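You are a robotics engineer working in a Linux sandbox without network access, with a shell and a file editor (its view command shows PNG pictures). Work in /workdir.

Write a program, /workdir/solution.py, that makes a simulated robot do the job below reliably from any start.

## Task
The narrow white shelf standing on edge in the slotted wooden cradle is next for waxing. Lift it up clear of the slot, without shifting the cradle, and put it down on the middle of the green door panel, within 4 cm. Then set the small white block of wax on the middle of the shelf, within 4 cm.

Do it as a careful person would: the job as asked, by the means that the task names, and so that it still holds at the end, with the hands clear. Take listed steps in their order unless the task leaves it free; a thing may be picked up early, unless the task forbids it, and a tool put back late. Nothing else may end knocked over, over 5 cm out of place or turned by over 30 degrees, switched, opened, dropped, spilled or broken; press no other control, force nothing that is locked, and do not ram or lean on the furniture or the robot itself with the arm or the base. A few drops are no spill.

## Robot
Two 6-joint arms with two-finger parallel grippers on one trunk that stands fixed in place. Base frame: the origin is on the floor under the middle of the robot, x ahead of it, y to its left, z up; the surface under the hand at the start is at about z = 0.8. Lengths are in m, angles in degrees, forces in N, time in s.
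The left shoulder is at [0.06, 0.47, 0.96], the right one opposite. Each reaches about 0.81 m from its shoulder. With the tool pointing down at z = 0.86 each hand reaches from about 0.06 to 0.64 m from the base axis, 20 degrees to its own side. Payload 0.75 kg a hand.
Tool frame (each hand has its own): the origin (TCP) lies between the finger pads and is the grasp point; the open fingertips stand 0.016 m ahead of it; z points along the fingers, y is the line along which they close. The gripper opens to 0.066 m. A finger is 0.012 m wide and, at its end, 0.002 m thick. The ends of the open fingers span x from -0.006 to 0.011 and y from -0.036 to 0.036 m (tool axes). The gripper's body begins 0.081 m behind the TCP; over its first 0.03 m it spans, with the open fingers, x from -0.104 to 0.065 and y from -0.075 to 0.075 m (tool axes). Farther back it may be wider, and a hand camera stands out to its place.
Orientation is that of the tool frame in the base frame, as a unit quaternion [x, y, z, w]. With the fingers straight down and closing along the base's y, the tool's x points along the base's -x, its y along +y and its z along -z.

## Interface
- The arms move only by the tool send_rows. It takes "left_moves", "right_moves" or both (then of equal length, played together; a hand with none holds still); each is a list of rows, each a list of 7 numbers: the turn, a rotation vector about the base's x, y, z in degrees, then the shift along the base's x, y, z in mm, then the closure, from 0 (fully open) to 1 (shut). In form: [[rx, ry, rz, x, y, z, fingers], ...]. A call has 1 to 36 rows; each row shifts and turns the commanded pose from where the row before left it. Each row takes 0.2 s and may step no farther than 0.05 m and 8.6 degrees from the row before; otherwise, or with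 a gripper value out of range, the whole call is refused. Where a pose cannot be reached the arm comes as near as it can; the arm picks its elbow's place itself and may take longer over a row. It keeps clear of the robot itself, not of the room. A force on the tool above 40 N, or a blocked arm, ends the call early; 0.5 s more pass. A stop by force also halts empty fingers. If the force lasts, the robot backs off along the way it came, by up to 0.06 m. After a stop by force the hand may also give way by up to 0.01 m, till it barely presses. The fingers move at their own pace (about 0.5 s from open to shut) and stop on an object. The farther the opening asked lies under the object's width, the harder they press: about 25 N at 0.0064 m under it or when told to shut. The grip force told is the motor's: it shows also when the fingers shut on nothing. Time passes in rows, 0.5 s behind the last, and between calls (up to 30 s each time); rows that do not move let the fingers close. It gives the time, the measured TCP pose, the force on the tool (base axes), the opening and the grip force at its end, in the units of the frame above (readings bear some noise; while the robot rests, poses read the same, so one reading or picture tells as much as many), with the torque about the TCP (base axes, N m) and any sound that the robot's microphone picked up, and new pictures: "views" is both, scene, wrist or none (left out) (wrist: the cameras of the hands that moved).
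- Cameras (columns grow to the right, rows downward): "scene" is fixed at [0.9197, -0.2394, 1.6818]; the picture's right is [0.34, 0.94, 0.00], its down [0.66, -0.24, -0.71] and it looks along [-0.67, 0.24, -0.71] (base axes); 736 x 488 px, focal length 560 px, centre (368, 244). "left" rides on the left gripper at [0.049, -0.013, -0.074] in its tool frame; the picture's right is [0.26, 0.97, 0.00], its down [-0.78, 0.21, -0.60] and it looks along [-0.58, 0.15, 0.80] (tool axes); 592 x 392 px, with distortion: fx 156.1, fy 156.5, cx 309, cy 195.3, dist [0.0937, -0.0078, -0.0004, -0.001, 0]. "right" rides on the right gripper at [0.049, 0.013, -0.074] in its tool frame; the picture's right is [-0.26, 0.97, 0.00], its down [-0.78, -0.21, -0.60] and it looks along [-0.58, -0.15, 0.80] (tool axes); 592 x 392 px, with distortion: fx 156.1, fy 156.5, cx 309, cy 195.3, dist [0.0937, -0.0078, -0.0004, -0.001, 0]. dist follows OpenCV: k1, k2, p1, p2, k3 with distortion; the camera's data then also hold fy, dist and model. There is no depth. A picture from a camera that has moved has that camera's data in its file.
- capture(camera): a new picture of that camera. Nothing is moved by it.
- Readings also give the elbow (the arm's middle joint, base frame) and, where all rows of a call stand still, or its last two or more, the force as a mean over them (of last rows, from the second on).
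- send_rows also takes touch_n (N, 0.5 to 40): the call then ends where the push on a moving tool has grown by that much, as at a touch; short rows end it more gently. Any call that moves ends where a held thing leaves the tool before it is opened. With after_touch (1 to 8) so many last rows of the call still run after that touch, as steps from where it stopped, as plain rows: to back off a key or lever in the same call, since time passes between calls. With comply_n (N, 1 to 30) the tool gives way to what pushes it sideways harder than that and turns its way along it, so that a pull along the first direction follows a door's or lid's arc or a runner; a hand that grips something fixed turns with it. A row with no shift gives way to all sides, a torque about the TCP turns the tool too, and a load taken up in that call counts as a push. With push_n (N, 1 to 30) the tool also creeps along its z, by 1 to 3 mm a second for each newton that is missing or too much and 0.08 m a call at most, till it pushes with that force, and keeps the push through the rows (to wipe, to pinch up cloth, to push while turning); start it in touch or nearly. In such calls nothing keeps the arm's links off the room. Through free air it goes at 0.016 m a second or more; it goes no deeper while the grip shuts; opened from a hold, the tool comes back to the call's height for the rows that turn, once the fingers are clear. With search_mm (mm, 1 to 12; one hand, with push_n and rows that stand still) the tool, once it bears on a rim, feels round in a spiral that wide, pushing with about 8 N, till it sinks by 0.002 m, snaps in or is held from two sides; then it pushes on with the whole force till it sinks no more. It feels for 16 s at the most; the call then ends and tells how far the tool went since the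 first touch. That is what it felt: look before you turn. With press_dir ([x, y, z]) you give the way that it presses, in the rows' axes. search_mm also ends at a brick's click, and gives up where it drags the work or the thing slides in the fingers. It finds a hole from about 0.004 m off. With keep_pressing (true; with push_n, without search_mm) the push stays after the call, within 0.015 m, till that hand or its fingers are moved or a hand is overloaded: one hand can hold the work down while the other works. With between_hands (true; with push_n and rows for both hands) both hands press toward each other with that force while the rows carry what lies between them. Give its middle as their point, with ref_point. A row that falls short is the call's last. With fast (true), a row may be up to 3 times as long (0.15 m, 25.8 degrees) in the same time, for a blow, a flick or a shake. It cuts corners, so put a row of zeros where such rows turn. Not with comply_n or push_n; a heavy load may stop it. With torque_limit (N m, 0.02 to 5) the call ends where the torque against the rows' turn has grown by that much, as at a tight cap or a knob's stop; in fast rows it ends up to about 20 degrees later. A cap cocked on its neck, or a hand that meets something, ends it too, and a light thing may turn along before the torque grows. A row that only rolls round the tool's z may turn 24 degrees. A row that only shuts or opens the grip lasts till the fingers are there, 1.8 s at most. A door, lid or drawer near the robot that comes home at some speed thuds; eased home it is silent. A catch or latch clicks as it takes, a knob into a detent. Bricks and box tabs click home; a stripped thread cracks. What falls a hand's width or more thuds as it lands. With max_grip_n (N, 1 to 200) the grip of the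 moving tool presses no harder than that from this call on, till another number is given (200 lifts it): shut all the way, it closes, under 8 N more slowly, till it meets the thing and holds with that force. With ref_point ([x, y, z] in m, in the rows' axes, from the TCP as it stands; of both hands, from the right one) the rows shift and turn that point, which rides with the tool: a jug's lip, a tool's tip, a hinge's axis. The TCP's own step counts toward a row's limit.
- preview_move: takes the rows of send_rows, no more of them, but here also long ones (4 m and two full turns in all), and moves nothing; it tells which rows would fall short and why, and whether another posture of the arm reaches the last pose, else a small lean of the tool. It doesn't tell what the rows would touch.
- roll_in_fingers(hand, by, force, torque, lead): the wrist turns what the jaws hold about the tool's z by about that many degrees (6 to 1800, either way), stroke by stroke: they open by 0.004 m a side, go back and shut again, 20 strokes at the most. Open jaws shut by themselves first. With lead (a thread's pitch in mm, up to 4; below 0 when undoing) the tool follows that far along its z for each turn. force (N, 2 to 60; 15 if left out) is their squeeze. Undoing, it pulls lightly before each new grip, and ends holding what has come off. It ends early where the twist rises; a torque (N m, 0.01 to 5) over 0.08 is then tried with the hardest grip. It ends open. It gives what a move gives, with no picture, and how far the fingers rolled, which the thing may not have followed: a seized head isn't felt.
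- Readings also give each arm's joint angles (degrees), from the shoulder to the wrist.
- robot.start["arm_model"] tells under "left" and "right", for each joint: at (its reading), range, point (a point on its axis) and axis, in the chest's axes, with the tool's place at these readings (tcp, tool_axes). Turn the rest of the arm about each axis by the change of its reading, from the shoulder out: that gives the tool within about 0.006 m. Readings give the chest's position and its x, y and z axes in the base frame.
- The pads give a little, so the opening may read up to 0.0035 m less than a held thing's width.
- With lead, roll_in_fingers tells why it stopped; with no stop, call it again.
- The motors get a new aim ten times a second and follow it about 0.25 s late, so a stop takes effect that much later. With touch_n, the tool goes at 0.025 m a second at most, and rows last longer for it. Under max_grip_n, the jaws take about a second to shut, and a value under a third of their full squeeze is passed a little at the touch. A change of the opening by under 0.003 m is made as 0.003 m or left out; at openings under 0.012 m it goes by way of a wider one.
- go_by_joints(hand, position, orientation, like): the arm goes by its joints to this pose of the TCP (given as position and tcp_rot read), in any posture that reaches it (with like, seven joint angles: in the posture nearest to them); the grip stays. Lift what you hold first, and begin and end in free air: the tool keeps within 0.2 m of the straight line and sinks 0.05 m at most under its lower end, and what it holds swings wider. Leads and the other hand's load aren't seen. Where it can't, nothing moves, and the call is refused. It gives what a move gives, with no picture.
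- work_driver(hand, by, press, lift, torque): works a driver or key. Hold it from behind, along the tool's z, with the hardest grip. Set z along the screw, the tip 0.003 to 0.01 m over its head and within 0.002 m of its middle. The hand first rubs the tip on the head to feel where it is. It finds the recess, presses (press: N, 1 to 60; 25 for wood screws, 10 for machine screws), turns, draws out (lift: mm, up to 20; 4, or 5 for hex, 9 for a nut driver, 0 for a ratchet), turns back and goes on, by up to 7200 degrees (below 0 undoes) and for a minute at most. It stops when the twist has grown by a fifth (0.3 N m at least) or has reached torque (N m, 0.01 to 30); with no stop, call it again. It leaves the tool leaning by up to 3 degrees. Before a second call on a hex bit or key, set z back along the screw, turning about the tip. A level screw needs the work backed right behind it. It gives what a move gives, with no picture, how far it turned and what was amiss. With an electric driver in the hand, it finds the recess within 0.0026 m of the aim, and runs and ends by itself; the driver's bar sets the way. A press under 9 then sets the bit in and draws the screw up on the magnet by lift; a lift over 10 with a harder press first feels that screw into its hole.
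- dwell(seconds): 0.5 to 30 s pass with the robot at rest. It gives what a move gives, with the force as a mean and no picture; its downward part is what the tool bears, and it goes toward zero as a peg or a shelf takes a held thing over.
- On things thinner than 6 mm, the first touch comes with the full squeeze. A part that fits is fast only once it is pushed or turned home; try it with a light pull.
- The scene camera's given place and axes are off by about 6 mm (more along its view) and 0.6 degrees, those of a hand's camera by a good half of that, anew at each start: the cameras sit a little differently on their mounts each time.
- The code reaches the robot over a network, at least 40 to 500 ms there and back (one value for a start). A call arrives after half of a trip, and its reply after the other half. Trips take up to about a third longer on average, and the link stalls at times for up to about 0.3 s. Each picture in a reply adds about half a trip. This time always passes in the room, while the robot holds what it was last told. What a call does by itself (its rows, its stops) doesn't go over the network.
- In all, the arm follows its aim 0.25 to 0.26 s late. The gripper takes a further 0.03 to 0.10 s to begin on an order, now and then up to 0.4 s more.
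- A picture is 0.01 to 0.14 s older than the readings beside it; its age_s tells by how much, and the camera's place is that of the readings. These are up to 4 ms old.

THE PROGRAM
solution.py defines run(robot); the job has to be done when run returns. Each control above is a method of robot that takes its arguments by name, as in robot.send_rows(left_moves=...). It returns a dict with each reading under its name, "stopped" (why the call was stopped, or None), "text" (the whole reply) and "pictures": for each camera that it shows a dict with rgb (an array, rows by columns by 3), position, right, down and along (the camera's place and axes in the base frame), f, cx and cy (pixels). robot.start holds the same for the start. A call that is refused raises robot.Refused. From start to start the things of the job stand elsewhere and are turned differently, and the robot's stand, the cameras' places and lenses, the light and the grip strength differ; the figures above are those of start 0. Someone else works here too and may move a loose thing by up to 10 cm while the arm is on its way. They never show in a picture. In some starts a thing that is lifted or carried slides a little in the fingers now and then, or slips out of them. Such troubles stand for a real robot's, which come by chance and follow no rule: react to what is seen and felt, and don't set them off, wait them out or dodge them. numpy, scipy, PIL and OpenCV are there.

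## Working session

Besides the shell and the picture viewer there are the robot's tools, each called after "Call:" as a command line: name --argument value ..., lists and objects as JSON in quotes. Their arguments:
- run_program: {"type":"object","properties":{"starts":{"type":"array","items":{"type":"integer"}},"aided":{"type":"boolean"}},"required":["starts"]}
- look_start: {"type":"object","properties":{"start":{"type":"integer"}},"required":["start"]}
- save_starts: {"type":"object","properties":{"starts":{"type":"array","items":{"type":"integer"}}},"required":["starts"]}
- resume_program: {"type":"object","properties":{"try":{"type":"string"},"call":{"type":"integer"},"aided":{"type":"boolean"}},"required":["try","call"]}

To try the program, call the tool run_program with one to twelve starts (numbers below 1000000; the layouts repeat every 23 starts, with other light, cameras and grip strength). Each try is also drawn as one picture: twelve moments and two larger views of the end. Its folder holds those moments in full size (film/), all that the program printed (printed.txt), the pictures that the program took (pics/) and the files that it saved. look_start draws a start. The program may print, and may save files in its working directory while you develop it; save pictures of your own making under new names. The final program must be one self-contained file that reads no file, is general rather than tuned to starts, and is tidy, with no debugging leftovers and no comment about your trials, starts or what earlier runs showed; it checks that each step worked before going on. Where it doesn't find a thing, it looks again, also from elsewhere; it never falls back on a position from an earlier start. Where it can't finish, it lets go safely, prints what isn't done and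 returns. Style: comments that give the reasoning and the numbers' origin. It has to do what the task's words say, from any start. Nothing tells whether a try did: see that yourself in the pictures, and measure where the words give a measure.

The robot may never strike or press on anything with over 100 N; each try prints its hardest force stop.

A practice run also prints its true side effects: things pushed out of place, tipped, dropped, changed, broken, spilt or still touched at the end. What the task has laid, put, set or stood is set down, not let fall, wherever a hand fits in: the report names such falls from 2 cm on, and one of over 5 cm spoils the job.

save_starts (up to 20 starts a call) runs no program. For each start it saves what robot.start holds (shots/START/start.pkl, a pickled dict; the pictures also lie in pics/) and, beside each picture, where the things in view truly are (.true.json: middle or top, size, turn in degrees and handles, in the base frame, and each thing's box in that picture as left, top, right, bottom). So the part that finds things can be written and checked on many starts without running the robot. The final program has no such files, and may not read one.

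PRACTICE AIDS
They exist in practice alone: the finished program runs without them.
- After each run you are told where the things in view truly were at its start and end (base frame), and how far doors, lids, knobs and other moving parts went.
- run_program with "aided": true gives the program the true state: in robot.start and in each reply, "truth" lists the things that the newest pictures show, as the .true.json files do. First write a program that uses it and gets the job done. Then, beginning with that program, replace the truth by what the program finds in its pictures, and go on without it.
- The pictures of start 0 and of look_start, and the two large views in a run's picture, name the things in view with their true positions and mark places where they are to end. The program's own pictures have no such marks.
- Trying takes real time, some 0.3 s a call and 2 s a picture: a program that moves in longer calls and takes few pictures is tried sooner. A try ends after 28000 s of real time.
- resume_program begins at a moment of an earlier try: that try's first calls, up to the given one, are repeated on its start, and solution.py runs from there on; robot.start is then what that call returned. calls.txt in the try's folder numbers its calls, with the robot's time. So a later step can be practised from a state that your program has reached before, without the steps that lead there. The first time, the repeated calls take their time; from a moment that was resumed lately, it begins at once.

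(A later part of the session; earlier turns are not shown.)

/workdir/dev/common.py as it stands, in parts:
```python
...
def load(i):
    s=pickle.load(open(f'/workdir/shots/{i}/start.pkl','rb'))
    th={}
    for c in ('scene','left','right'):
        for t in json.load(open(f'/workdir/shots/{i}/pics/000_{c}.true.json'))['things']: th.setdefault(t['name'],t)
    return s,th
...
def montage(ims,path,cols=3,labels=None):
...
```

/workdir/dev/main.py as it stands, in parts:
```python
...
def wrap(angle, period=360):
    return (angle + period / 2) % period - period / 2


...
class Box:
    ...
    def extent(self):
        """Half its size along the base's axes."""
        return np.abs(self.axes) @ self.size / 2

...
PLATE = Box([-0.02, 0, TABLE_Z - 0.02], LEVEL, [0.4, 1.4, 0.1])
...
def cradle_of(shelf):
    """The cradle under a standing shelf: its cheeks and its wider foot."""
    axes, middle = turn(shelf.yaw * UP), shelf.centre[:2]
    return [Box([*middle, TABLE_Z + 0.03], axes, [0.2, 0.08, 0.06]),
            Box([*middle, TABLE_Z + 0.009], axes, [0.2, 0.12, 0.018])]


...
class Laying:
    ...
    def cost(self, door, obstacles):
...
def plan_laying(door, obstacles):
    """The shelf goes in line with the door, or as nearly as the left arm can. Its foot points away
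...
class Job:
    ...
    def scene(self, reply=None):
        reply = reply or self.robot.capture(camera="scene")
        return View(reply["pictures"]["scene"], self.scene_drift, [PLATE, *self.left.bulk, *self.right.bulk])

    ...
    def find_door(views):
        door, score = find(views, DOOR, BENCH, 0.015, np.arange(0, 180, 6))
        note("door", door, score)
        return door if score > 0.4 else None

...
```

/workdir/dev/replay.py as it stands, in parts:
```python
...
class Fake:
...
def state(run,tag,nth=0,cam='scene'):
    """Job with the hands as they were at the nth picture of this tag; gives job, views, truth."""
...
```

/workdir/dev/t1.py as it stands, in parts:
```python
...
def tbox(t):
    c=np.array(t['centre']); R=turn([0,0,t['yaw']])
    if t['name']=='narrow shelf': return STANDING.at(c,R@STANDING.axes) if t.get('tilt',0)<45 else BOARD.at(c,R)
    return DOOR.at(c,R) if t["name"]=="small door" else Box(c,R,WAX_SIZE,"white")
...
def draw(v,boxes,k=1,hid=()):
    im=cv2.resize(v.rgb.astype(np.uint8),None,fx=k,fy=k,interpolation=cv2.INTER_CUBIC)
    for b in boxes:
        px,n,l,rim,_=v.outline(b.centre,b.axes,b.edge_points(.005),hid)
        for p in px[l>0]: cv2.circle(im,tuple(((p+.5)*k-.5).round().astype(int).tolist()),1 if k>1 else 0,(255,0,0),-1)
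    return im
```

```bash
cd /workdir; grep -v '^        #' runs/011_start26/my.txt | cut -c1-260 | head -70; cat dev/t1.py; cat dev/t5.py
```

```text
FAULT (lay=-3/-3)
door <0.290 -0.043 0.808 y175.2 t0.0,0.0> 0.6101
      T2 shelf[0.48, 0.217, 0.878, -90.0, 0] door[0.347, -0.052, 0.808, 175.0, 0] wax[0.323, 0.227, 0.812, -121.0, 0] cradle[0.48, 0.217, 0.83, -90.0, 0]
track <0.290 -0.043 0.808 y175.2 t0.0,0.0> 0.5962 <0.361 -0.049 0.808 y175.1 t0.0,0.0> 0.6253
watch <0.340 -0.038 0.808 y175.5 t0.0,0.0> (0.4824, 0.6718) [-0.0 3.4 2.7 0.2 -0.1 0.4] [-0.3 -1.5 -3.3 1.0 -0.6 -2.1]
shelf <0.493 0.230 0.878 y90.0 t0.0,90.0> 0.4796
track <0.493 0.230 0.878 y90.0 t0.0,90.0> 0.4804 <0.493 0.230 0.878 y90.0 t0.0,90.0> 0.4797
wrist shelf <0.489 0.229 0.878 y93.0 t0.0,90.0> 0.6021
near shelf <0.486 0.229 0.878 y87.1 t0.0,90.0> 0.8462 0.0009791 [0.1 -0.1 -2.1 3.7 -5.9 -6.5]
near shelf <0.483 0.229 0.878 y89.4 t0.0,90.0> 0.5203 0.002015 [0.1 1.5 -2.8 3.1 -1.1 -4.6]
at shelf 0.00373 [1.6 -1.6 2.9]
lift 0.002665
      T31 shelf[0.326, -0.014, 0.929, -15.0, 48] cradle[0.481, 0.217, 0.83, -90.0, 0]
   guesses (0.5663, 0.5688, 0.5659, 0.4222, 0.673, 0.5659, 0.6731)
track <0.340 -0.038 0.808 y175.5 t0.0,0.0> 0.523 <0.367 -0.040 0.808 y175.5 t0.0,0.0> 0.5246
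held <0.340 -0.038 0.808 y175.5 t0.0,0.0> <0.341 -0.007 0.923 y165.1 t-0.9,43.0> 0.6731 0.523 [15.7 50.2 -4.6] [2.5 4.7 -3.8]
lower 0.0008318
      T38 shelf[0.318, -0.01, 0.89, -10.0, 57]
      T39 shelf[0.318, -0.01, 0.889, -10.0, 57]
   guesses (0.7061, 0.5689, 0.7097, 0.5233, 0.7062, 0.5513, 0.7063)
track <0.340 -0.038 0.808 y175.5 t0.0,0.0> 0.4706 <0.367 -0.040 0.808 y175.4 t0.0,0.0> 0.4956
held <0.340 -0.038 0.808 y175.5 t0.0,0.0> <0.335 -0.002 0.883 y170.4 t-1.2,32.2> 0.7097 0.4706 [19.7 48.5 -1.4] [-0.7 5.7 -3.2]
lower 0.003408
      T55 shelf[0.315, -0.002, 0.833, -12.0, 90]
flat <0.327 0.004 0.824 y170.4 t0.0,0.0> 0.6802
track <0.340 -0.038 0.808 y175.5 t0.0,0.0> 0.5555 <0.340 -0.038 0.808 y175.5 t0.0,0.0> 0.5537
measured <0.340 -0.038 0.808 y175.5 t0.0,0.0> <0.327 0.004 0.824 y170.4 t0.0,0.0> 0.04489 0.5555
draw left 0.4257 [2.2 8.0 -0.8 7.0 -6.0 -1.1]
pushed 0.002263
      T86 shelf[0.304, -0.04, 0.833, -19.0, 91] door[0.346, -0.053, 0.808, 174.0, 0]
flat <0.316 -0.034 0.824 y163.0 t0.0,0.0> 0.662
track <0.340 -0.038 0.808 y175.5 t0.0,0.0> 0.4765 <0.360 -0.041 0.808 y174.9 t0.0,0.0> 0.5637
measured <0.340 -0.038 0.808 y175.5 t0.0,0.0> <0.316 -0.034 0.824 y163.0 t0.0,0.0> 0.02495 0.4765
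wax plain ((0.0637, <0.448 -0.088 0.844 y110.1 t0.0,0.0>), (0.01221, <0.457 -0.086 0.851 y74.9 t0.0,0.0>), (0.0009815, <0.450 -0.102 0.856 y65.0 t0.0,0.0>))
wax white ((0.6082, <0.334 0.238 0.812 y60.2 t0.0,0.0>), (0.45, <0.331 0.239 0.819 y59.1 t0.0,0.0>), (0.2585, <0.198 0.061 0.824 y164.5 t0.0,0.0>))
plan left 240.2 5 True
wrist wax 0.11 <0.324 0.224 0.812 y63.4 t0.0,0.0> 0.7262
   fitted <0.324 0.224 0.812 y63.4 t0.0,0.0> 0.7262 [0.0 0.0 0.0 2.9 -0.8 -0.1]
      T93 wax[0.331, 0.241, 0.812, -121.0, 0]
wrist wax 0.06 <0.324 0.228 0.812 y63.6 t0.0,0.0> 0.719
   fitted <0.324 0.233 0.812 y63.5 t0.0,0.0> 0.716 [0.0 -0.1 -0.8 6.5 -0.5 0.1]
      T96 wax[0.36, 0.288, 0.812, -122.0, 0]
wrist wax 0.03 None 0
flat <0.316 -0.034 0.824 y163.0 t0.0,0.0> 0.6774
track <0.340 -0.038 0.808 y175.5 t0.0,0.0> 0.4752 <0.360 -0.041 0.808 y174.9 t0.0,0.0> 0.563
measured <0.340 -0.038 0.808 y175.5 t0.0,0.0> <0.316 -0.034 0.824 y163.0 t0.0,0.0> 0.02492 0.4752
wax plain ((0.05493, <0.414 -0.110 0.844 y139.4 t0.0,0.0>), (0.01012, <0.457 -0.085 0.851 y73.6 t0.0,0.0>), (-0.004332, <0.447 -0.111 0.856 y64.4 t0.0,0.0>))
wax white ((0.597, <0.370 0.300 0.812 y58.6 t0.0,0.0>), (0.4274, <0.368 0.299 0.819 y58.4 t0.0,0.0>), (0.3612, <0.347 0.292 0.824 y160.6 t0.0,0.0>))
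plan left 58.58 5 True
wrist wax 0.11 <0.358 0.280 0.812 y61.6 t0.0,0.0> 0.7888
   fitted <0.358 0.280 0.812 y61.6 t0.0,0.0> 0.7888 [0.0 0.0 0.0 -0.0 0.0 -0.0]
wrist wax 0.06 <0.356 0.283 0.812 y62.0 t0.0,0.0> 0.794
   fitted <0.355 0.286 0.812 y59.5 t0.0,0.0> 0.825 [0.0 -0.0 -0.8 2.8 1.4 -2.2]
wrist wax 0.03 <0.356 0.287 0.812 y59.6 t0.0,0.0> 0.7697
   fitted <0.356 0.286 0.812 y58.5 t0.0,0.0> 0.7496 [0.0 0.0 -0.7 3.0 0.9 -3.2]
at wax 0.0005838
set 0.002073 -0.2
set 0.0171 12.5
      T138 shelf[0.304, -0.04, 0.833, -18.0, 91] wax[0.32, -0.035, 0.853, 113.0, 3]
flat <0.316 -0.034 0.824 y163.1 t0.0,0.0> 0.6645
track <0.340 -0.038 0.808 y175.5 t0.0,0.0> 0.4751 <0.360 -0.041 0.808 y174.9 t0.0,0.0> 0.5648
measured <0.340 -0.038 0.808 y175.5 t0.0,0.0> <0.316 -0.034 0.824 y163.1 t0.0,0.0> 0.02499 0.4751
wax plain ((0.469, <0.320 -0.029 0.844 y97.7 t0.0,0.0>), (0.3536, <0.321 -0.023 0.851 y100.8 t0.0,0.0>), (0.334, <0.315 -0.015 0.856 y109.1 t0.0,0.0>))
from common import *; from main import *; import time,sys
np.set_printoptions(suppress=True,precision=1,linewidth=200,floatmode='fixed',sign=' ')
def tbox(t):
    c=np.array(t['centre']); R=turn([0,0,t['yaw']])
    if t['name']=='narrow shelf': return STANDING.at(c,R@STANDING.axes) if t.get('tilt',0)<45 else BOARD.at(c,R)
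    return DOOR.at(c,R) if t["name"]=="small door" else Box(c,R,WAX_SIZE,"white")
def tool(r,c): return np.array(r[c+'_position']),Rotation.from_quat(r[c+'_tcp_rot']).as_matrix()
def wview(p,r,c,d): return View(p,d,(),None if c=='scene' else tool(r,c))
def draw(v,boxes,k=1,hid=()):
    im=cv2.resize(v.rgb.astype(np.uint8),None,fx=k,fy=k,interpolation=cv2.INTER_CUBIC)
    for b in boxes:
        px,n,l,rim,_=v.outline(b.centre,b.axes,b.edge_points(.005),hid)
        for p in px[l>0]: cv2.circle(im,tuple(((p+.5)*k-.5).round().astype(int).tolist()),1 if k>1 else 0,(255,0,0),-1)
    return im
from t1 import *
import re
ims=[];lb=[]
for run in sys.argv[3:]:
    L=logpics(run)
    for t,c,p,th,r in L:
        if re.search(sys.argv[1],t+' '+c): ims.append(p['rgb']); lb.append(f'{run} {t} {c} {r["t"]:.0f}')
n=int(sys.argv[2]); print(len(ims))
montage(ims[:n],'/tmp/a.png',3,lb[:n])
```

```bash
cd /workdir/dev; cat > t21.py <<'E'
from replay import *
run=sys.argv[1]
J,V,th=state(run,'watch',0)
r=Fake(run); J0=Job(r); J0.scene_drift=J.scene_drift; v0=J0.scene(r.start); door=J0.find_door([v0])
T=tbox(th['small door'])
print(door.centre*1000, T.centre*1000)
ims=[draw(v0,[door],1),draw(V[0],[T],1),draw(V[1],[T],1),(V[0].maps['green']*255).astype(np.uint8),(V[1].maps['green']*255).astype(np.uint8),(v0.maps['green']*255).astype(np.uint8)]
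montage(ims,'/tmp/a.png',2)
E
python3 t21.py 011_start26
```

```text
[290.2 -43.2 808.0] [347.0 -52.0 808.0]
```

View /tmp/a.png

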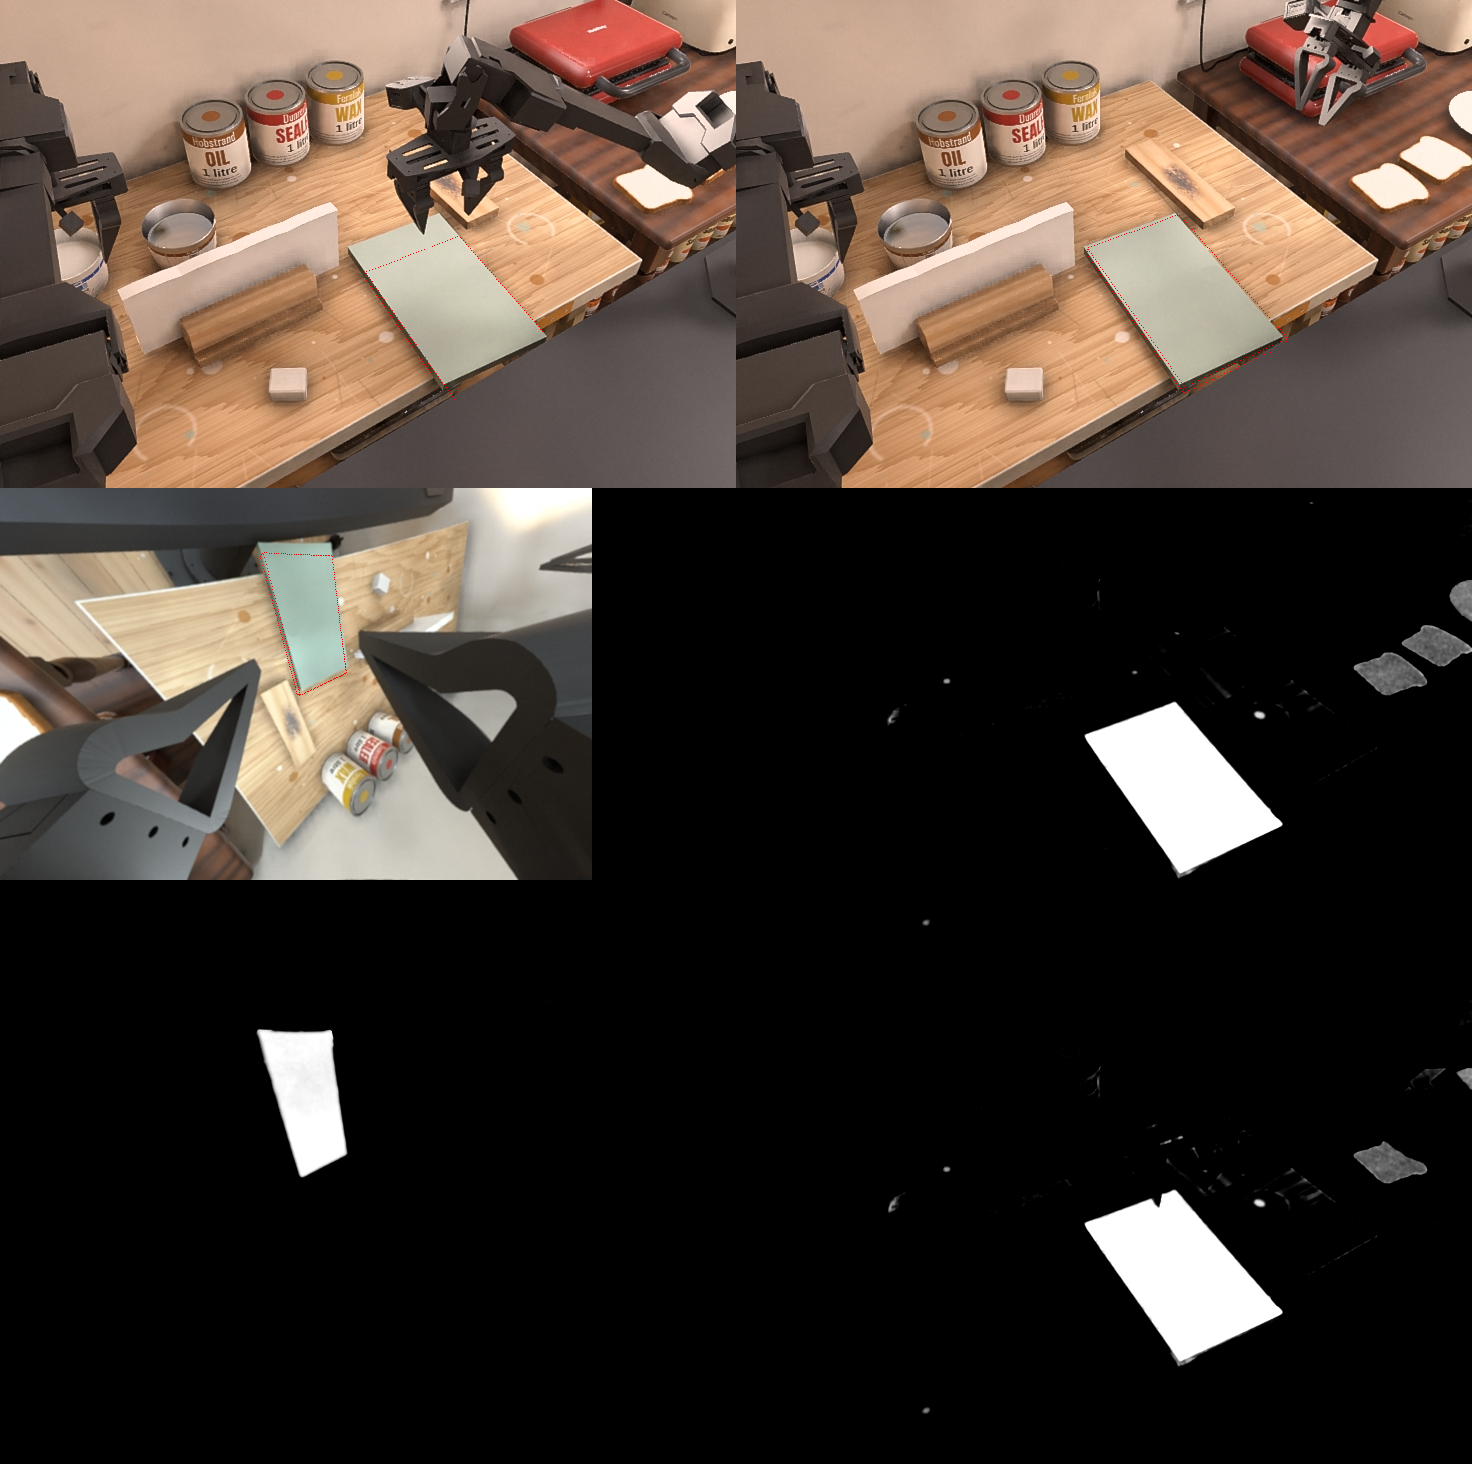

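```bash
cd /workdir/dev; cat t2.py; cd ..; python3 dev/summ.py runs/008* runs/009* | cut -c1-250; grep -n -A28 -m1 '^draw' runs/011_start1/my.txt | cut -c1-200; grep -v '^        #' runs/011_start1/my.txt | grep -E 'draw|measured|pushed|T[0-9]' | cut -c1-200
```

```text
from t1 import *
for i in range(40):
    s,th=load(i); v=View(s['pictures']['scene'],Drift(6,.6)); o=f'{i:2}'
    for n,M,step,ya in(('narrow shelf',STANDING,.01,4),('small door',DOOR,.015,6),('wax block',Box([0,0,.812],LEVEL,WAX_SIZE,"white"),.006,15)):
        t0=time.time()
        T=tbox(th[n]); S=tbox(th['narrow shelf']); hid=[*cradle_of(S),S] if n=='wax block' else []
        f,sc=find([v],M,BENCH,step,np.arange(0,180,ya),hid)
        f2,sc2=find([v],M,BENCH,step,np.arange(0,180,ya),hid,lambda c:np.linalg.norm(c-T.centre,axis=1)>(.05 if n=='wax block' else .17))
        o+=f' | {(f.centre-T.centre)[:2]*1000} {wrap(f.yaw-T.yaw,180):5.1f} sc {sc:.2f} 2nd {sc2:.2f} {time.time()-t0:.1f}s'
        if n=='wax block' and f2: o+=str(f2.centre[:2]*100)
    print(o,flush=True)
008_start21 D0.88 W0.88/0.93 S0.48 s0.67 n0.91 n0.59 H0.79/0.74/y30.8 H0.71/0.78/y32.5 F0.91 M3/0.84 Xp0.10/-0.02/-0.02 Xw0.74/0.27/0.26 [l0] w0.64 w0.71 w0.69 F0.93 M3/0.85 Xp0.49/0.32/0.33 Fz (12.2, '#76set_down_wax') 
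008_start3 D0.94 W0.94/0.89 S0.47 s0.66 n0.84 n0.46 H0.69/0.87/y47.7 H0.76/0.85/y52.9 F0.86 M22/0.82 Xp0.05/-0.06/-0.06 Xw0.62/0.44/0.20 [l15] w0.36 F0.87 M22/0.82 Xp0.06/-0.06/-0.07 Xw0.62/0.44/0.21 [l15] w0.39 F0.87 M22/0.82 Xp0.06/-0.06/-0.08 Xw0.
009_start0 D0.93 W0.91/0.92 S0.52 s0.75 n0.82 n0.77 H0.88/0.88/y42.8 H0.87/0.79/y42.4 F0.89 M6/0.77 Xp0.00/-0.08/-0.08 Xw0.77/0.54/0.31 [l10] w0.84 w0.82 w0.80 F0.89 M6/0.77 Xp0.51/0.31/0.27 Fz (8.3, '#59take_wax') 
009_start10 D0.81 W0.88/0.94 S0.57 s0.61 n0.85 n0.67 H0.89/0.87/y33.8 H0.89/0.75/y34.3 F0.87 M9/0.81 Xp0.00/-0.08/-0.08 Xw0.83/0.58/0.29 [l20] w0.61 w0.71 w0.10 F0.88 M9/0.82 Xp0.00/-0.08/-0.08 Xw0.84/0.60/0.30 [l20] w0.59 w0.66 w0.58 F0.88 M9/0.81 X
009_start12 D0.89 W0.92/0.90 S0.64 s0.62 n0.89 n0.54 H0.89/0.90/y46.0 H0.87/0.82/y45.0 F0.88 M7/0.80 Xp0.00/-0.08/-0.08 Xw0.79/0.39/0.38 [l20] w0.58 w0.63 w0.63 F0.87 M7/0.80 Xp0.54/0.32/0.34 Fz (11.6, '#78set_down_wax') 
009_start14 D0.67 W0.91/0.93 S0.62 s0.67 n0.86 n0.70 H0.79/0.87/y52.5 H0.90/0.78/y57.1 F0.89 M5/0.79 Xp0.00/-0.08/-0.08 Xw0.81/0.48/0.50 [r5] w0.75 w0.77 w0.72 W0.76/0.76 F0.90 M5/0.80 Xp0.46/0.37/0.32 Fz (15.2, '#81set_down_wax') 
009_start15 D0.86 W0.88/0.92 S0.46 s0.67 n0.82 n0.39 H0.67/0.87/y20.0 H0.75/0.79/y22.4 F0.84 M8/0.72 Xp0.00/-0.08/-0.08 Xw0.82/0.39/0.45 [l40] w0.78 w0.74 w0.65 F0.84 M8/0.71 Xp0.58/0.31/0.25 Fz (7.5, '#86rest') 
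009_start18 D0.88 W0.92/0.93 S0.46 s0.58 n0.83 n0.49 H0.85/0.91/y31.1 H0.85/0.74/y31.2 F0.73 M6/0.71 Xp0.00/-0.08/-0.08 Xw0.81/0.43/0.49 [l40] w0.57 w0.32 F0.73 M6/0.70 Xp0.00/-0.08/-0.08 Xw0.81/0.43/0.50 [l40] w0.57 w0.47 w0.42 F0.72 M7/0.70 Xp0.45/
009_start22 D0.93 W0.94/0.91 S0.48 s0.58 n0.88 n0.54 H0.91/0.91/y37.2 H0.86/0.77/y38.1 F0.84 M10/0.81 Xp0.00/-0.08/-0.08 Xw0.79/0.52/0.34 [r10] w0.78 w0.77 w0.72 W0.76/0.82 F0.86 M10/0.80 Xp0.53/0.37/0.24 Fz (12.7, '#77set_down_wax') 
009_start4 D0.80 W0.83/0.94 S0.49 s0.54 n0.86 n0.43 H0.85/0.82/y18.5 H0.77/0.67/y19.5 F0.83 M5/0.73 Xp0.00/-0.08/-0.08 Xw0.76/0.38/0.32 [l30] w0.76 w0.72 w0.46 F0.85 M6/0.74 Xp0.67/0.39/0.33 Fz (14.3, '#81set_down_wax') 
009_start5 D0.83 W0.94/0.94 S0.56 s0.65 n0.77 n0.62 H0.83/0.94/y35.7 H0.82/0.88/y34.5 F0.82 M1/0.75 Xp0.00/-0.08/-0.08 Xw0.79/0.49/0.40 [r20] w0.65 w0.08 W0.71/0.78 F0.82 M1/0.77 Xp0.00/-0.08/-0.08 Xw0.76/0.43/0.31 [r0] w0.62 w0.76 w0.75 W0.71/0.77 F
009_start6 D0.69 W0.50/0.93 S0.50 s0.70 n0.89 n0.49 H0.66/0.71/y29.1 H0.75/0.69/y34.0 F0.78 M6/0.72 Xp0.05/-0.02/-0.04 Xw0.50/0.28/0.23 [r0] w0.13 W0.38/0.87 F0.79 M6/0.73 Xp0.05/-0.02/-0.03 Xw0.41/0.28/0.26 Xw0.25/0.21/0.17 Xp0.00/-0.08/-0.08 Xw0.13
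009_start7 D0.88 W0.88/0.92 S0.56 s0.67 n0.79 n0.39 H0.77/0.90/y36.8 H0.70/0.80/y36.8 F0.87 M3/0.88 Xp0.00/-0.08/-0.08 Xw0.77/0.49/0.37 [r30] w0.69 w0.72 w0.72 W0.84/0.87 F0.90 M3/0.88 Xp0.44/0.35/0.31 Fz (14.6, '#81set_down_wax') 
009_start9 D0.94 W0.94/0.92 S0.53 s0.59 n0.78 n0.79 H0.89/0.87/y36.9 H0.91/0.88/y40.7 F0.90 M7/0.85 Xp0.00/-0.08/-0.08 Xw0.83/0.57/0.43 [l5] w0.82 w0.84 w0.82 F0.90 M8/0.84 Xp0.53/0.34/0.28 Fz (16.2, '#78set_down_wax') 
80:draw left 0.409 [3.6 2.8 0.5 5.6 -0.2 -2.4]
81-        #70 push_shelf left t109 p[0.3873, 0.0577, 0.9089] w0.0000 F[-9.1, 11.2, -0.5]
82-        #71 push_shelf left t110 p[0.3874, 0.0567, 0.8814] w0.0000 F[11.7, -14.3, -1.0]
83-        #72 push_shelf left t112 p[0.3842, 0.0575, 0.864] w0.0000 F[13.5, -15.6, -2.4]
84-        #73 push_shelf left t113 p[0.384, 0.0556, 0.8573] w0.0000 F[8.3, -9.3, 0.8]
85-        #74 push_shelf left t114 p[0.384, 0.0546, 0.8529] w0.0000 F[0.8, -0.7, 4.7]
86-        #75 push_shelf left t115 p[0.3831, 0.0555, 0.8448] w0.0000 F[-10.4, 14.9, 8.6]
87-        #76 push_shelf left t116 p[0.3848, 0.0549, 0.8445] w0.0000 F[-10.1, 14.9, 14.7]
88-        #77 push_shelf left t118 p[0.3797, 0.0584, 0.8456] w0.0000 F[-9.5, 11.8, -0.4]
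89-        #78 push_shelf left t119 p[0.3829, 0.0554, 0.8555] w0.0000 F[-5.3, 5.4, -4.9]
90-        #79 push_shelf left t120 p[0.3848, 0.0539, 0.8679] w0.0000 F[2.8, -4.7, -7.3]
91-        #80 push_shelf left t122 p[0.3849, 0.0551, 0.8846] w0.0000 F[1.2, -3.6, -7.3]
92-        #81 back_off left t123 p[0.3856, 0.0545, 0.8874] w0.0660 F[3.8, -4.3, -6.0]
93-        #82 back_off left t125 p[0.3846, 0.0557, 0.9034] w0.0660 F[0.0, 0.3, -8.7]
94-        #83 back_off left t126 p[0.3847, 0.0555, 0.9234] w0.0660 F[-0.5, 0.1, -8.6]
95-        #84 back_off left t128 p[0.3863, 0.0546, 1.009] w0.0660 F[0.1, 0.1, -7.6]
96-        #85 rest left t131 p[0.1431, 0.2962, 1.1248] w0.0660 F[5.1, -7.7, 7.0]
97-        #86 rest left t132 p[0.1367, 0.302, 1.1022] w0.0660 F[4.7, -8.1, 7.5]
98-      T87 wax[0.365, 0.065, 0.812, -93.0, 0]
99-flat <0.386 -0.134 0.824 y89.6 t0.0,0.0> 0.8328
100-measured <0.396 -0.176 0.808 y89.9 t0.0,0.0> <0.386 -0.134 0.824 y89.6 t0.0,0.0> 0.04377 0.9034
101-        #89 push_shelf left t140 p[0.3854, 0.0622, 0.9032] w0.0660 F[-5.8, 7.1, 1.0]
102-draw left 0.5891 [2.8 0.3 2.2 6.1 2.2 0.3]
103-        #91 push_shelf left t142 p[0.3859, 0.0619, 0.9031] w0.0000 F[-3.1, 2.5, 1.7]
104-        #92 push_shelf left t144 p[0.3825, 0.0619, 0.8711] w0.0000 F[13.2, -17.2, -2.3]
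105-        #93 push_shelf left t145 p[0.3843, 0.059, 0.8622] w0.0000 F[9.5, -12.7, -0.8]
106-        #94 push_shelf left t146 p[0.3858, 0.0576, 0.8588] w0.0000 F[3.7, -4.3, 4.7]
107-        #95 push_shelf left t147 p[0.3836, 0.0592, 0.8455] w0.0000 F[-2.8, 4.6, 3.2]
108-        #96 push_shelf left t148 p[0.3856, 0.0575, 0.8453] w0.0000 F[1.1, 0.9, 12.5]
      T2 shelf[0.53, 0.18, 0.878, -90.0, 0] door[0.395, -0.17, 0.808, -90.0, 0] wax[0.366, 0.064, 0.812, -94.0, 0] cradle[0.53, 0.18, 0.83, -90.0, 0]
      T38 shelf[0.418, -0.117, 0.902, -89.0, 57]
      T39 shelf[0.418, -0.118, 0.902, -89.0, 57]
      T46 shelf[0.392, -0.128, 0.88, -90.0, 54]
      T47 shelf[0.392, -0.128, 0.881, -90.0, 54]
      T65 shelf[0.385, -0.127, 0.824, -90.0, 90]
measured <0.396 -0.176 0.808 y89.9 t0.0,0.0> <0.386 -0.134 0.824 y89.6 t0.0,0.0> 0.04383 0.9022
draw left 0.409 [3.6 2.8 0.5 5.6 -0.2 -2.4]
      T87 wax[0.365, 0.065, 0.812, -93.0, 0]
measured <0.396 -0.176 0.808 y89.9 t0.0,0.0> <0.386 -0.134 0.824 y89.6 t0.0,0.0> 0.04377 0.9034
draw left 0.5891 [2.8 0.3 2.2 6.1 2.2 0.3]
      T106 wax[0.363, 0.066, 0.812, -93.0, 0]
measured <0.396 -0.176 0.808 y89.9 t0.0,0.0> <0.386 -0.134 0.824 y89.6 t0.0,0.0> 0.04392 0.9064
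draw left 0.6001 [3.4 -0.9 2.0 6.6 2.0 0.1]
      T127 wax[0.36, 0.064, 0.812, -93.0, 0]
measured <0.396 -0.176 0.808 y89.9 t0.0,0.0> <0.386 -0.134 0.824 y89.6 t0.0,0.0> 0.04387 0.9051
draw left 0.5933 [3.4 -0.6 1.6 6.2 2.1 0.2]
pushed 0.001238
      T156 shelf[0.385, -0.168, 0.824, -91.0, 90] wax[0.355, 0.062, 0.812, -93.0, 0]
measured <0.396 -0.176 0.808 y89.9 t0.0,0.0> <0.385 -0.174 0.824 y88.6 t0.0,0.0> 0.01133 0.8504
      T193 wax[0.385, -0.17, 0.844, -131.0, 0]
measured <0.396 -0.176 0.808 y89.9 t0.0,0.0> <0.385 -0.174 0.824 y88.7 t0.0,0.0> 0.01127 0.8488
```

```bash
cd /workdir/dev; cat > t22.py <<'E'
from t1 import *
for i in range(23):
    s,th=load(i); s2,th2=load(i+23) if i<17 else (s,th)
    D=tbox(th['small door']); S=tbox(th['narrow shelf'])
    w=plan_laying(D,[PLATE,*cradle_of(S)])
    f=lambda t:'(%.3f %.3f %4d)'%(*t['centre'][:2],t['yaw'])
    print(i,'door',f(th['small door']),f(th2['small door']),'wax',f(th['wax block']),'shelf',f(th['narrow shelf']),'| dir %.0f side %d off %.3f dyaw %.0f near %.3f cost %.2f'%(w.direction%360,w.side,w.offset,wrap(w.flat.yaw-D.yaw,180),w.flat.centre[0]-w.flat.extent[0],w.cost(D,[PLATE,*cradle_of(S)])), [k for k in th if k not in('small door','wax block','narrow shelf','edging cradle')] if i==0 else '')
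E
python3 t22.py; cd ..; for r in 008_start3 009_start9 009_start12 007_start3; do echo $r; grep -E '^ +T[0-9]|^measured|^watch' runs/$r/my.txt | cut -c1-220 | head -12; done
```

```text
0 door (0.345 -0.039  -90) (0.345 -0.039  -90) wax (0.278 0.306   39) shelf (0.480 0.311  -90) | dir 0 side 1 off 0.000 dyaw 0 near 0.285 cost 0.05 ['slice of bread', 'sandwich press plate', 'sandwich press', 'pot of worktop oil', 'side plate', 'paint pot']
1 door (0.395 -0.170  -90) (0.395 -0.170  -90) wax (0.366 0.064  -94) shelf (0.530 0.180  -90) | dir 0 side 1 off 0.000 dyaw 0 near 0.335 cost 0.06 
2 door (0.345 -0.207  -90) (0.345 -0.207  -90) wax (0.366 0.104   52) shelf (0.480 0.143  -90) | dir 350 side 1 off 0.000 dyaw -10 near 0.258 cost 0.33 
3 door (0.347 -0.052  175) (0.347 -0.052  175) wax (0.323 0.227 -121) shelf (0.480 0.217  -90) | dir 260 side -1 off 0.015 dyaw -5 near 0.194 cost 1.30 
4 door (0.343 -0.130  -90) (0.343 -0.130  -90) wax (0.343 0.192   33) shelf (0.478 0.220  -90) | dir 0 side 1 off 0.000 dyaw 0 near 0.283 cost 0.14 
5 door (0.345 -0.218  -90) (0.345 -0.218  -90) wax (0.334 0.085  -15) shelf (0.480 0.132  -90) | dir 345 side 1 off 0.000 dyaw -15 near 0.246 cost 0.50 
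6 door (0.316 -0.121   95) (0.316 -0.121   95) wax (0.426 0.094  122) shelf (0.480 0.251  -90) | dir 5 side 1 off 0.000 dyaw -0 near 0.242 cost 0.66 
7 door (0.345 -0.115  -90) (0.345 -0.115  -90) wax (0.366 0.104   92) shelf (0.480 0.235  -90) | dir 0 side 1 off 0.000 dyaw 0 near 0.285 cost 0.05 
8 door (0.395 -0.107  -90) (0.395 -0.107  -90) wax (0.364 0.103  177) shelf (0.530 0.243  -90) | dir 0 side 1 off 0.000 dyaw 0 near 0.335 cost 0.00 
9 door (0.352 -0.030   -1) (0.352 -0.030   -1) wax (0.359 0.215   19) shelf (0.480 0.230  -90) | dir 259 side -1 off 0.015 dyaw -10 near 0.198 cost 0.93 
10 door (0.345 -0.089  -90) (0.345 -0.089  -90) wax (0.370 0.143 -160) shelf (0.480 0.261  -90) | dir 0 side 1 off 0.000 dyaw 0 near 0.285 cost 0.05 
11 door (0.345 -0.119  -90) (0.345 -0.119  -90) wax (0.349 0.249   27) shelf (0.480 0.231  -90) | dir 0 side 1 off 0.000 dyaw 0 near 0.285 cost 0.05 
12 door (0.424 -0.037  175) (0.424 -0.037  175) wax (0.360 0.117  -97) shelf (0.489 0.220  -90) | dir 265 side -1 off 0.000 dyaw 0 near 0.259 cost 0.45 
13 door (0.295 -0.230  -90) (0.295 -0.230  -90) wax (0.337 -0.026  166) shelf (0.430 0.120  -90) | dir 340 side 1 off 0.015 dyaw -20 near 0.199 cost 1.45 
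14 door (0.305 -0.230  -90) (0.305 -0.230  -90) wax (0.295 0.050 -111) shelf (0.440 0.120  -90) | dir 340 side 1 off 0.006 dyaw -20 near 0.200 cost 1.15 
15 door (0.345 -0.163  -90) (0.345 -0.163  -90) wax (0.322 0.141  171) shelf (0.480 0.187  -90) | dir 0 side 1 off 0.000 dyaw 0 near 0.285 cost 0.05 
16 door (0.395 -0.072  -90) (0.395 -0.072  -90) wax (0.387 0.324   28) shelf (0.530 0.278  -90) | dir 0 side 1 off 0.000 dyaw 0 near 0.335 cost 0.00 
17 door (0.345 -0.151  -90) (0.345 -0.151  -90) wax (0.283 0.108  -84) shelf (0.480 0.199  -90) | dir 0 side 1 off 0.000 dyaw 0 near 0.285 cost 0.05 
18 door (0.345 -0.170  -90) (0.345 -0.170  -90) wax (0.372 0.184  -49) shelf (0.480 0.180  -90) | dir 0 side 1 off 0.000 dyaw 0 near 0.285 cost 0.05 
19 door (0.345 -0.220  -90) (0.345 -0.220  -90) wax (0.353 0.094   71) shelf (0.480 0.130  -90) | dir 345 side 1 off 0.000 dyaw -15 near 0.246 cost 0.58 
20 door (0.326 -0.129   88) (0.326 -0.129   88) wax (0.350 0.162  149) shelf (0.480 0.155  -90) | dir 358 side 1 off 0.000 dyaw 0 near 0.260 cost 0.28 
21 door (0.297 -0.012   92) (0.297 -0.012   92) wax (0.262 0.186 -162) shelf (0.480 0.272  -90) | dir 2 side 1 off 0.000 dyaw 0 near 0.231 cost 0.81 
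22 door (0.324 -0.161   91) (0.324 -0.161   91) wax (0.255 0.087   46) shelf (0.480 0.151  -90) | dir 1 side 1 off 0.000 dyaw -0 near 0.261 cost 0.28 
008_start3
      T2 shelf[0.48, 0.217, 0.878, -90.0, 0] door[0.347, -0.052, 0.808, 175.0, 0] wax[0.323, 0.227, 0.812, -121.0, 0] cradle[0.48, 0.217, 0.83, -90.0, 0]
watch <0.353 -0.055 0.808 y174.9 t0.0,0.0> (0.944, 0.8871) [-2.7 0.1 -3.9 0.1 0.4 -0.0] [1.3 -0.1 -1.4 -1.2 -1.2 -3.3]
      T30 shelf[0.352, -0.058, 0.925, -19.0, 54] cradle[0.483, 0.217, 0.83, -90.0, 0]
      T31 shelf[0.352, -0.058, 0.924, -19.0, 54]
      T32 shelf[0.356, -0.06, 0.91, -15.0, 55]
      T33 shelf[0.358, -0.057, 0.894, -15.0, 55]
      T34 shelf[0.361, -0.055, 0.881, -15.0, 55]
      T35 shelf[0.363, -0.053, 0.877, -15.0, 55]
      T37 shelf[0.363, -0.053, 0.876, -15.0, 55]
      T38 shelf[0.363, -0.05, 0.863, -15.0, 55]
      T39 shelf[0.364, -0.048, 0.856, -15.0, 56]
      T40 shelf[0.366, -0.043, 0.843, -15.0, 71]
009_start9
      T2 shelf[0.48, 0.23, 0.878, -90.0, 0] door[0.352, -0.03, 0.808, -1.0, 0] wax[0.359, 0.215, 0.812, 19.0, 0] cradle[0.48, 0.23, 0.83, -90.0, 0]
watch <0.360 -0.028 0.808 y-0.7 t0.0,0.0> (0.9439, 0.9174) [-5.0 3.5 -3.6 0.3 -0.1 -0.2] [2.2 -1.7 0.0 1.4 -2.8 -2.1]
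      T33 shelf[0.395, -0.026, 0.917, -9.0, 52] cradle[0.48, 0.231, 0.83, -90.0, 0]
      T39 shelf[0.355, -0.027, 0.87, -15.0, 52]
      T54 shelf[0.353, -0.023, 0.824, -10.0, 90]
measured <0.360 -0.028 0.808 y-0.7 t0.0,0.0> <0.361 -0.020 0.824 y170.5 t0.0,0.0> 0.007167 0.8452
      T87 wax[0.353, -0.031, 0.844, -61.0, 0]
measured <0.360 -0.028 0.808 y-0.7 t0.0,0.0> <0.361 -0.020 0.824 y170.5 t0.0,0.0> 0.007719 0.8434
009_start12
      T2 shelf[0.489, 0.22, 0.878, -90.0, 0] door[0.424, -0.037, 0.808, 175.0, 0] wax[0.36, 0.117, 0.812, -97.0, 0] cradle[0.489, 0.22, 0.83, -90.0, 0]
watch <0.423 -0.034 0.808 y174.6 t0.0,0.0> (0.9219, 0.9047) [-1.4 1.1 3.4 0.1 0.2 -0.1] [0.7 -0.6 0.6 0.9 1.1 0.9]
      T30 shelf[0.417, -0.041, 0.92, -9.0, 54] cradle[0.492, 0.22, 0.83, -90.0, 0]
      T35 shelf[0.424, -0.036, 0.883, -5.0, 55]
      T50 shelf[0.426, -0.032, 0.824, -5.0, 90]
measured <0.423 -0.034 0.808 y174.6 t0.0,0.0> <0.426 -0.027 0.824 y175.7 t0.0,0.0> 0.006941 0.7991
      T87 wax[0.431, -0.022, 0.844, -54.0, 0]
measured <0.423 -0.034 0.808 y174.6 t0.0,0.0> <0.426 -0.028 0.824 y175.6 t0.0,0.0> 0.006614 0.7995
007_start3
      T2 shelf[0.48, 0.217, 0.878, -90.0, 0] door[0.347, -0.052, 0.808, 175.0, 0] wax[0.323, 0.227, 0.812, -121.0, 0] cradle[0.48, 0.217, 0.83, -90.0, 0]
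      T32 shelf[0.346, -0.081, 0.922, -19.0, 53] cradle[0.483, 0.217, 0.83, -90.0, 0]
      T33 shelf[0.346, -0.081, 0.921, -19.0, 53]
      T35 shelf[0.357, -0.07, 0.879, -16.0, 54]
      T36 shelf[0.357, -0.07, 0.878, -16.0, 54]
      T44 shelf[0.358, -0.073, 0.824, -17.0, 90]
      T67 shelf[0.357, -0.073, 0.824, -18.0, 90] wax[0.356, -0.065, 0.844, -63.0, 0]
      T105 shelf[0.353, -0.082, 0.824, -17.0, 90] door[0.346, -0.053, 0.808, 175.0, 0] wax[0.353, -0.074, 0.844, -62.0, 0]
      T126 shelf[0.352, -0.091, 0.824, -14.0, 90] wax[0.352, -0.082, 0.844, -60.0, 0]
      T142 wax[0.353, -0.082, 0.852, -71.0, 90]
      T151 shelf[0.357, -0.096, 0.824, -13.0, 90] door[0.347, -0.053, 0.808, 175.0, 0] wax[0.338, -0.078, 0.852, -113.0, 90]
```

```bash
cd /workdir; python3 dev/summ.py runs/010* runs/011* | cut -c1-120; grep -E 'shelf' runs/011_start27/my.txt | grep -v '#' | head -8 | cut -c1-200; cd dev; python3 t5.py 'take_shelf left' 6 011_start27 009_start15; cat t18.py
```

```text
010_start1 D0.83 W0.93/0.93 S0.82 s0.58 n0.92 n0.45 H0.45/0.83/y41.4 H0.89/0.91/y56.7 F0.83 M45/0.93 DRAW DRAW W0.82/0.9
010_start11 D0.83 W0.84/0.93 S0.44 s0.65 n0.81 n0.38 H0.80/0.87/y40.0 H0.81/0.71/y40.5 F0.88 M3/0.86 Xp0.00/-0.08/-0.08 
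010_start16 D0.93 W0.95/0.93 S0.72 s0.70 n0.89 n0.59 H0.90/0.95/y33.9 H0.73/0.82/y34.9 F0.91 M8/0.95 Xp0.05/-0.01/-0.03 
010_start17 D0.90 D0.89 D0.36 D0.89 D0.84 W0.89/0.90 S0.55 S0.55 S0.31 S0.55 S0.12 S0.55 S0.36 W0.88/0.89 s0.51 n0.79 n0
010_start19 D0.89 W0.90/0.91 S0.48 s0.68 n0.89 n0.64 H0.75/0.88/y19.4 H0.76/0.88/y19.3 H0.78/0.81/y19.9 F0.84 M13/0.77 X
010_start2 D0.71 W0.74/0.94 S0.51 s0.63 n0.84 n0.70 F0.18 S0.45 s0.63 n0.84 n0.70 H0.77/0.84/y32.4 H0.83/0.75/y34.5 F0.8
010_start20 D0.90 W0.91/0.92 S0.51 s0.62 n0.76 n0.41 H0.82/0.91/y27.6 H0.88/0.87/y27.5 F0.82 M4/0.91 Xp0.00/-0.08/-0.08 
010_start23 D0.80 W0.79/0.93 S0.83 s0.66 n0.78 n0.61 F0.08 S0.81 s0.67 n0.80 n0.51 H0.82/0.79/y34.0 H0.82/0.63/y34.3 F0.
010_start24 D0.94 W0.88/0.93 S0.72 s0.65 n0.89 n0.38 Fz (11.7, '#49let_go') Stopped: test.
Not done: the shelf is not on the middle of the door panel.
Not done: the wax is not on the middle of the shelf.
010_start25 D0.96 W0.95/0.93 S0.57 s0.69 n0.89 n0.73 H0.75/0.87/y48.6 H0.82/0.84/y50.5 F0.84 M2/0.80 Xp0.03/-0.07/-0.04 
Not done: the wax is not on the middle of the shelf.
010_start6 D0.69 W0.73/0.93 S0.50 s0.70 n0.90 n0.49 H0.75/0.83/y26.4 H0.78/0.79/y27.6 F0.86 M1/0.71 Xp0.05/-0.02/-0.02 X
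010_start8 D0.82 W0.85/0.93 S0.49 s0.73 n0.83 n0.69 H0.72/0.85/y45.9 H0.73/0.74/y51.3 F0.86 M5/0.82 Xp0.00/-0.08/-0.08 X
011_start1 D0.83 W0.93/0.93 S0.82 s0.62 n0.87 n0.78 H0.88/0.93/y65.6 H0.87/0.78/y64.8 F0.83 M44/0.90 DRAW F0.83 M44/0.90
011_start17 D0.89 D0.88 D0.36 D0.88 D0.87 W0.89/0.88 S0.56 S0.56 S0.32 S0.55 S0.10 S0.56 S0.35 W0.88/0.88 s0.53 n0.82 n0
011_start20 D0.89 W0.91/0.91 S0.50 s0.72 n0.66 n0.41 H0.85/0.91/y32.9 H0.88/0.86/y33.8 F0.79 M6/0.85 Xp0.00/-0.08/-0.08 
011_start26 D0.61 W0.48/0.67 S0.48 s0.60 n0.85 n0.52 H0.67/0.52/y50.2 H0.71/0.47/y48.5 F0.68 M45/0.56 DRAW F0.66 M25/0.4
011_start27 D0.85 W0.85/0.91 S0.45 s0.67 n0.90 n0.22 H0.80/0.79/y18.9 H0.85/0.59/y18.3 F0.86 M55/0.93 DRAW W0.64/0.65 F0
011_start28 D0.93 W0.96/0.93 S0.49 s0.62 n0.69 n0.51 H0.83/0.93/y40.4 H0.89/0.84/y41.1 F0.81 M1/0.84 Xp0.00/-0.08/-0.08 
011_start29 D0.91 W0.95/0.92 S0.90 s0.68 n0.88 n0.50 H0.86/0.93/y37.2 H0.86/0.82/y38.2 F0.93 M2/0.96 Xp0.00/-0.08/-0.08 
Not done: the wax is not on the middle of the shelf.
011_start30 D0.94 W0.92/0.90 S0.86 s0.65 n0.73 n0.60 H0.87/0.90/y28.6 H0.87/0.79/y28.8 F0.88 M11/0.81 Xp0.12/0.04/0.02 X
011_start31 D0.76 W0.85/0.91 S0.56 s0.74 n0.88 n0.64 H0.69/0.76/y39.3 H0.77/0.66/y39.1 F0.83 M60/0.72 DRAW W0.45/0.87 F0
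011_start32 D0.88 W0.90/0.75 S0.54 s0.50 n0.80 n0.78 H0.79/0.82/y37.3 H0.82/0.81/y39.0 F0.81 M15/0.75 Xp0.00/-0.08/-0.08
011_start33 D0.86 W0.87/0.93 S0.57 s0.65 n0.75 n0.85 H0.76/0.86/y27.0 H0.78/0.78/y26.9 F0.86 M7/0.83 Xp0.05/-0.02/-0.02 
011_start9 D0.94 W0.94/0.88 S0.53 s0.64 n0.89 n0.82 H0.92/0.91/y29.3 H0.91/0.85/y30.9 F0.91 M9/0.83 Xp0.00/-0.08/-0.08 X
      T2 shelf[0.478, 0.22, 0.878, -90.0, 0] door[0.343, -0.13, 0.808, -90.0, 0] wax[0.343, 0.192, 0.812, 33.0, 0] cradle[0.478, 0.22, 0.83, -90.0, 0]
shelf <0.477 0.220 0.878 y89.6 t0.0,90.0> 0.4517
wrist shelf <0.483 0.219 0.878 y92.9 t0.0,90.0> 0.6654
near shelf <0.481 0.218 0.878 y90.1 t0.0,90.0> 0.9039 0.001513 [0.2 -0.5 -5.5 3.5 -2.3 -3.7]
near shelf <0.481 0.218 0.878 y90.3 t0.0,90.0> 0.2213 0.002766 [0.0 0.1 -7.8 2.4 -2.4 -3.7]
at shelf 0.0008106 [-0.1 0.0 -0.8]
      T31 shelf[0.375, -0.139, 0.945, -97.0, 61] cradle[0.479, 0.22, 0.83, -90.0, 0]
      T38 shelf[0.39, -0.129, 0.874, -91.0, 55]
6
from replay import *
import glob,os,re
from multiprocessing import Pool
def views(run,tag,J=None):
    r=Fake(run); J=Job(r); th={}; out=[]
    for t,x in r.log:
        for q in x.get('truth',[]): th[q['name']]=q
        if 'call' in x and 'left_position' in x:
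            for h in J.hands.values():
                if h.name+'_moves' in x['call']: h.read(x)
        if t==tag and 'left_position' not in x:
            for c in ('left','right'):
                if c in x.get('pictures',{}): out.append((x['pictures'][c],J.hands[c].told,dict(th)))
    return out
def job(run):
    L=views(run,'take_shelf')[:3]; T=tbox(L[0][2]['narrow shelf']); T=T.at(T.centre,turn([0,0,180])@T.axes); d=Drift(4,3.5)
    shelf=T.moved(np.array([3,4,0,0,0,.5])); V=[View(L[0][0],d,(),L[0][1])]; t0=time.time()
    window=around(shelf.centre,np.abs(shelf.axes[:2])@[.001,0,.05])
    shelf,sc=find_anew(V[0],shelf,window,.004,np.arange(-10,11,2),cradle_of(shelf),spread=SIDEWAYS)
    o=f'{run:12} {time.time()-t0:.1f}s {sc:.2f} {d.value[3:]}'
    shelf,=fit(V,[shelf],[SIDEWAYS],WIDE[2:],cradle_of(shelf))
    for p,tl,_ in L[1:]:
        V.append(View(p,d,(),tl)); shelf,=fit(V,[shelf],[SIDEWAYS],WIDE[1:],cradle_of(shelf))
    return o+f' -> {(shelf.centre-T.centre)[:2]*1000} {wrap(shelf.yaw-T.yaw):5.1f} {d.value} '+' '.join('%.2f'%likeness([v],shelf,cradle_of(shelf)) for v in V)
if __name__=='__main__':
    runs=[os.path.basename(r) for r in sorted(glob.glob('/workdir/runs/00[89]*')+glob.glob('/workdir/runs/010*'))]
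    with Pool(os.cpu_count()) as P: print('\n'.join(P.map(job,runs)))
```

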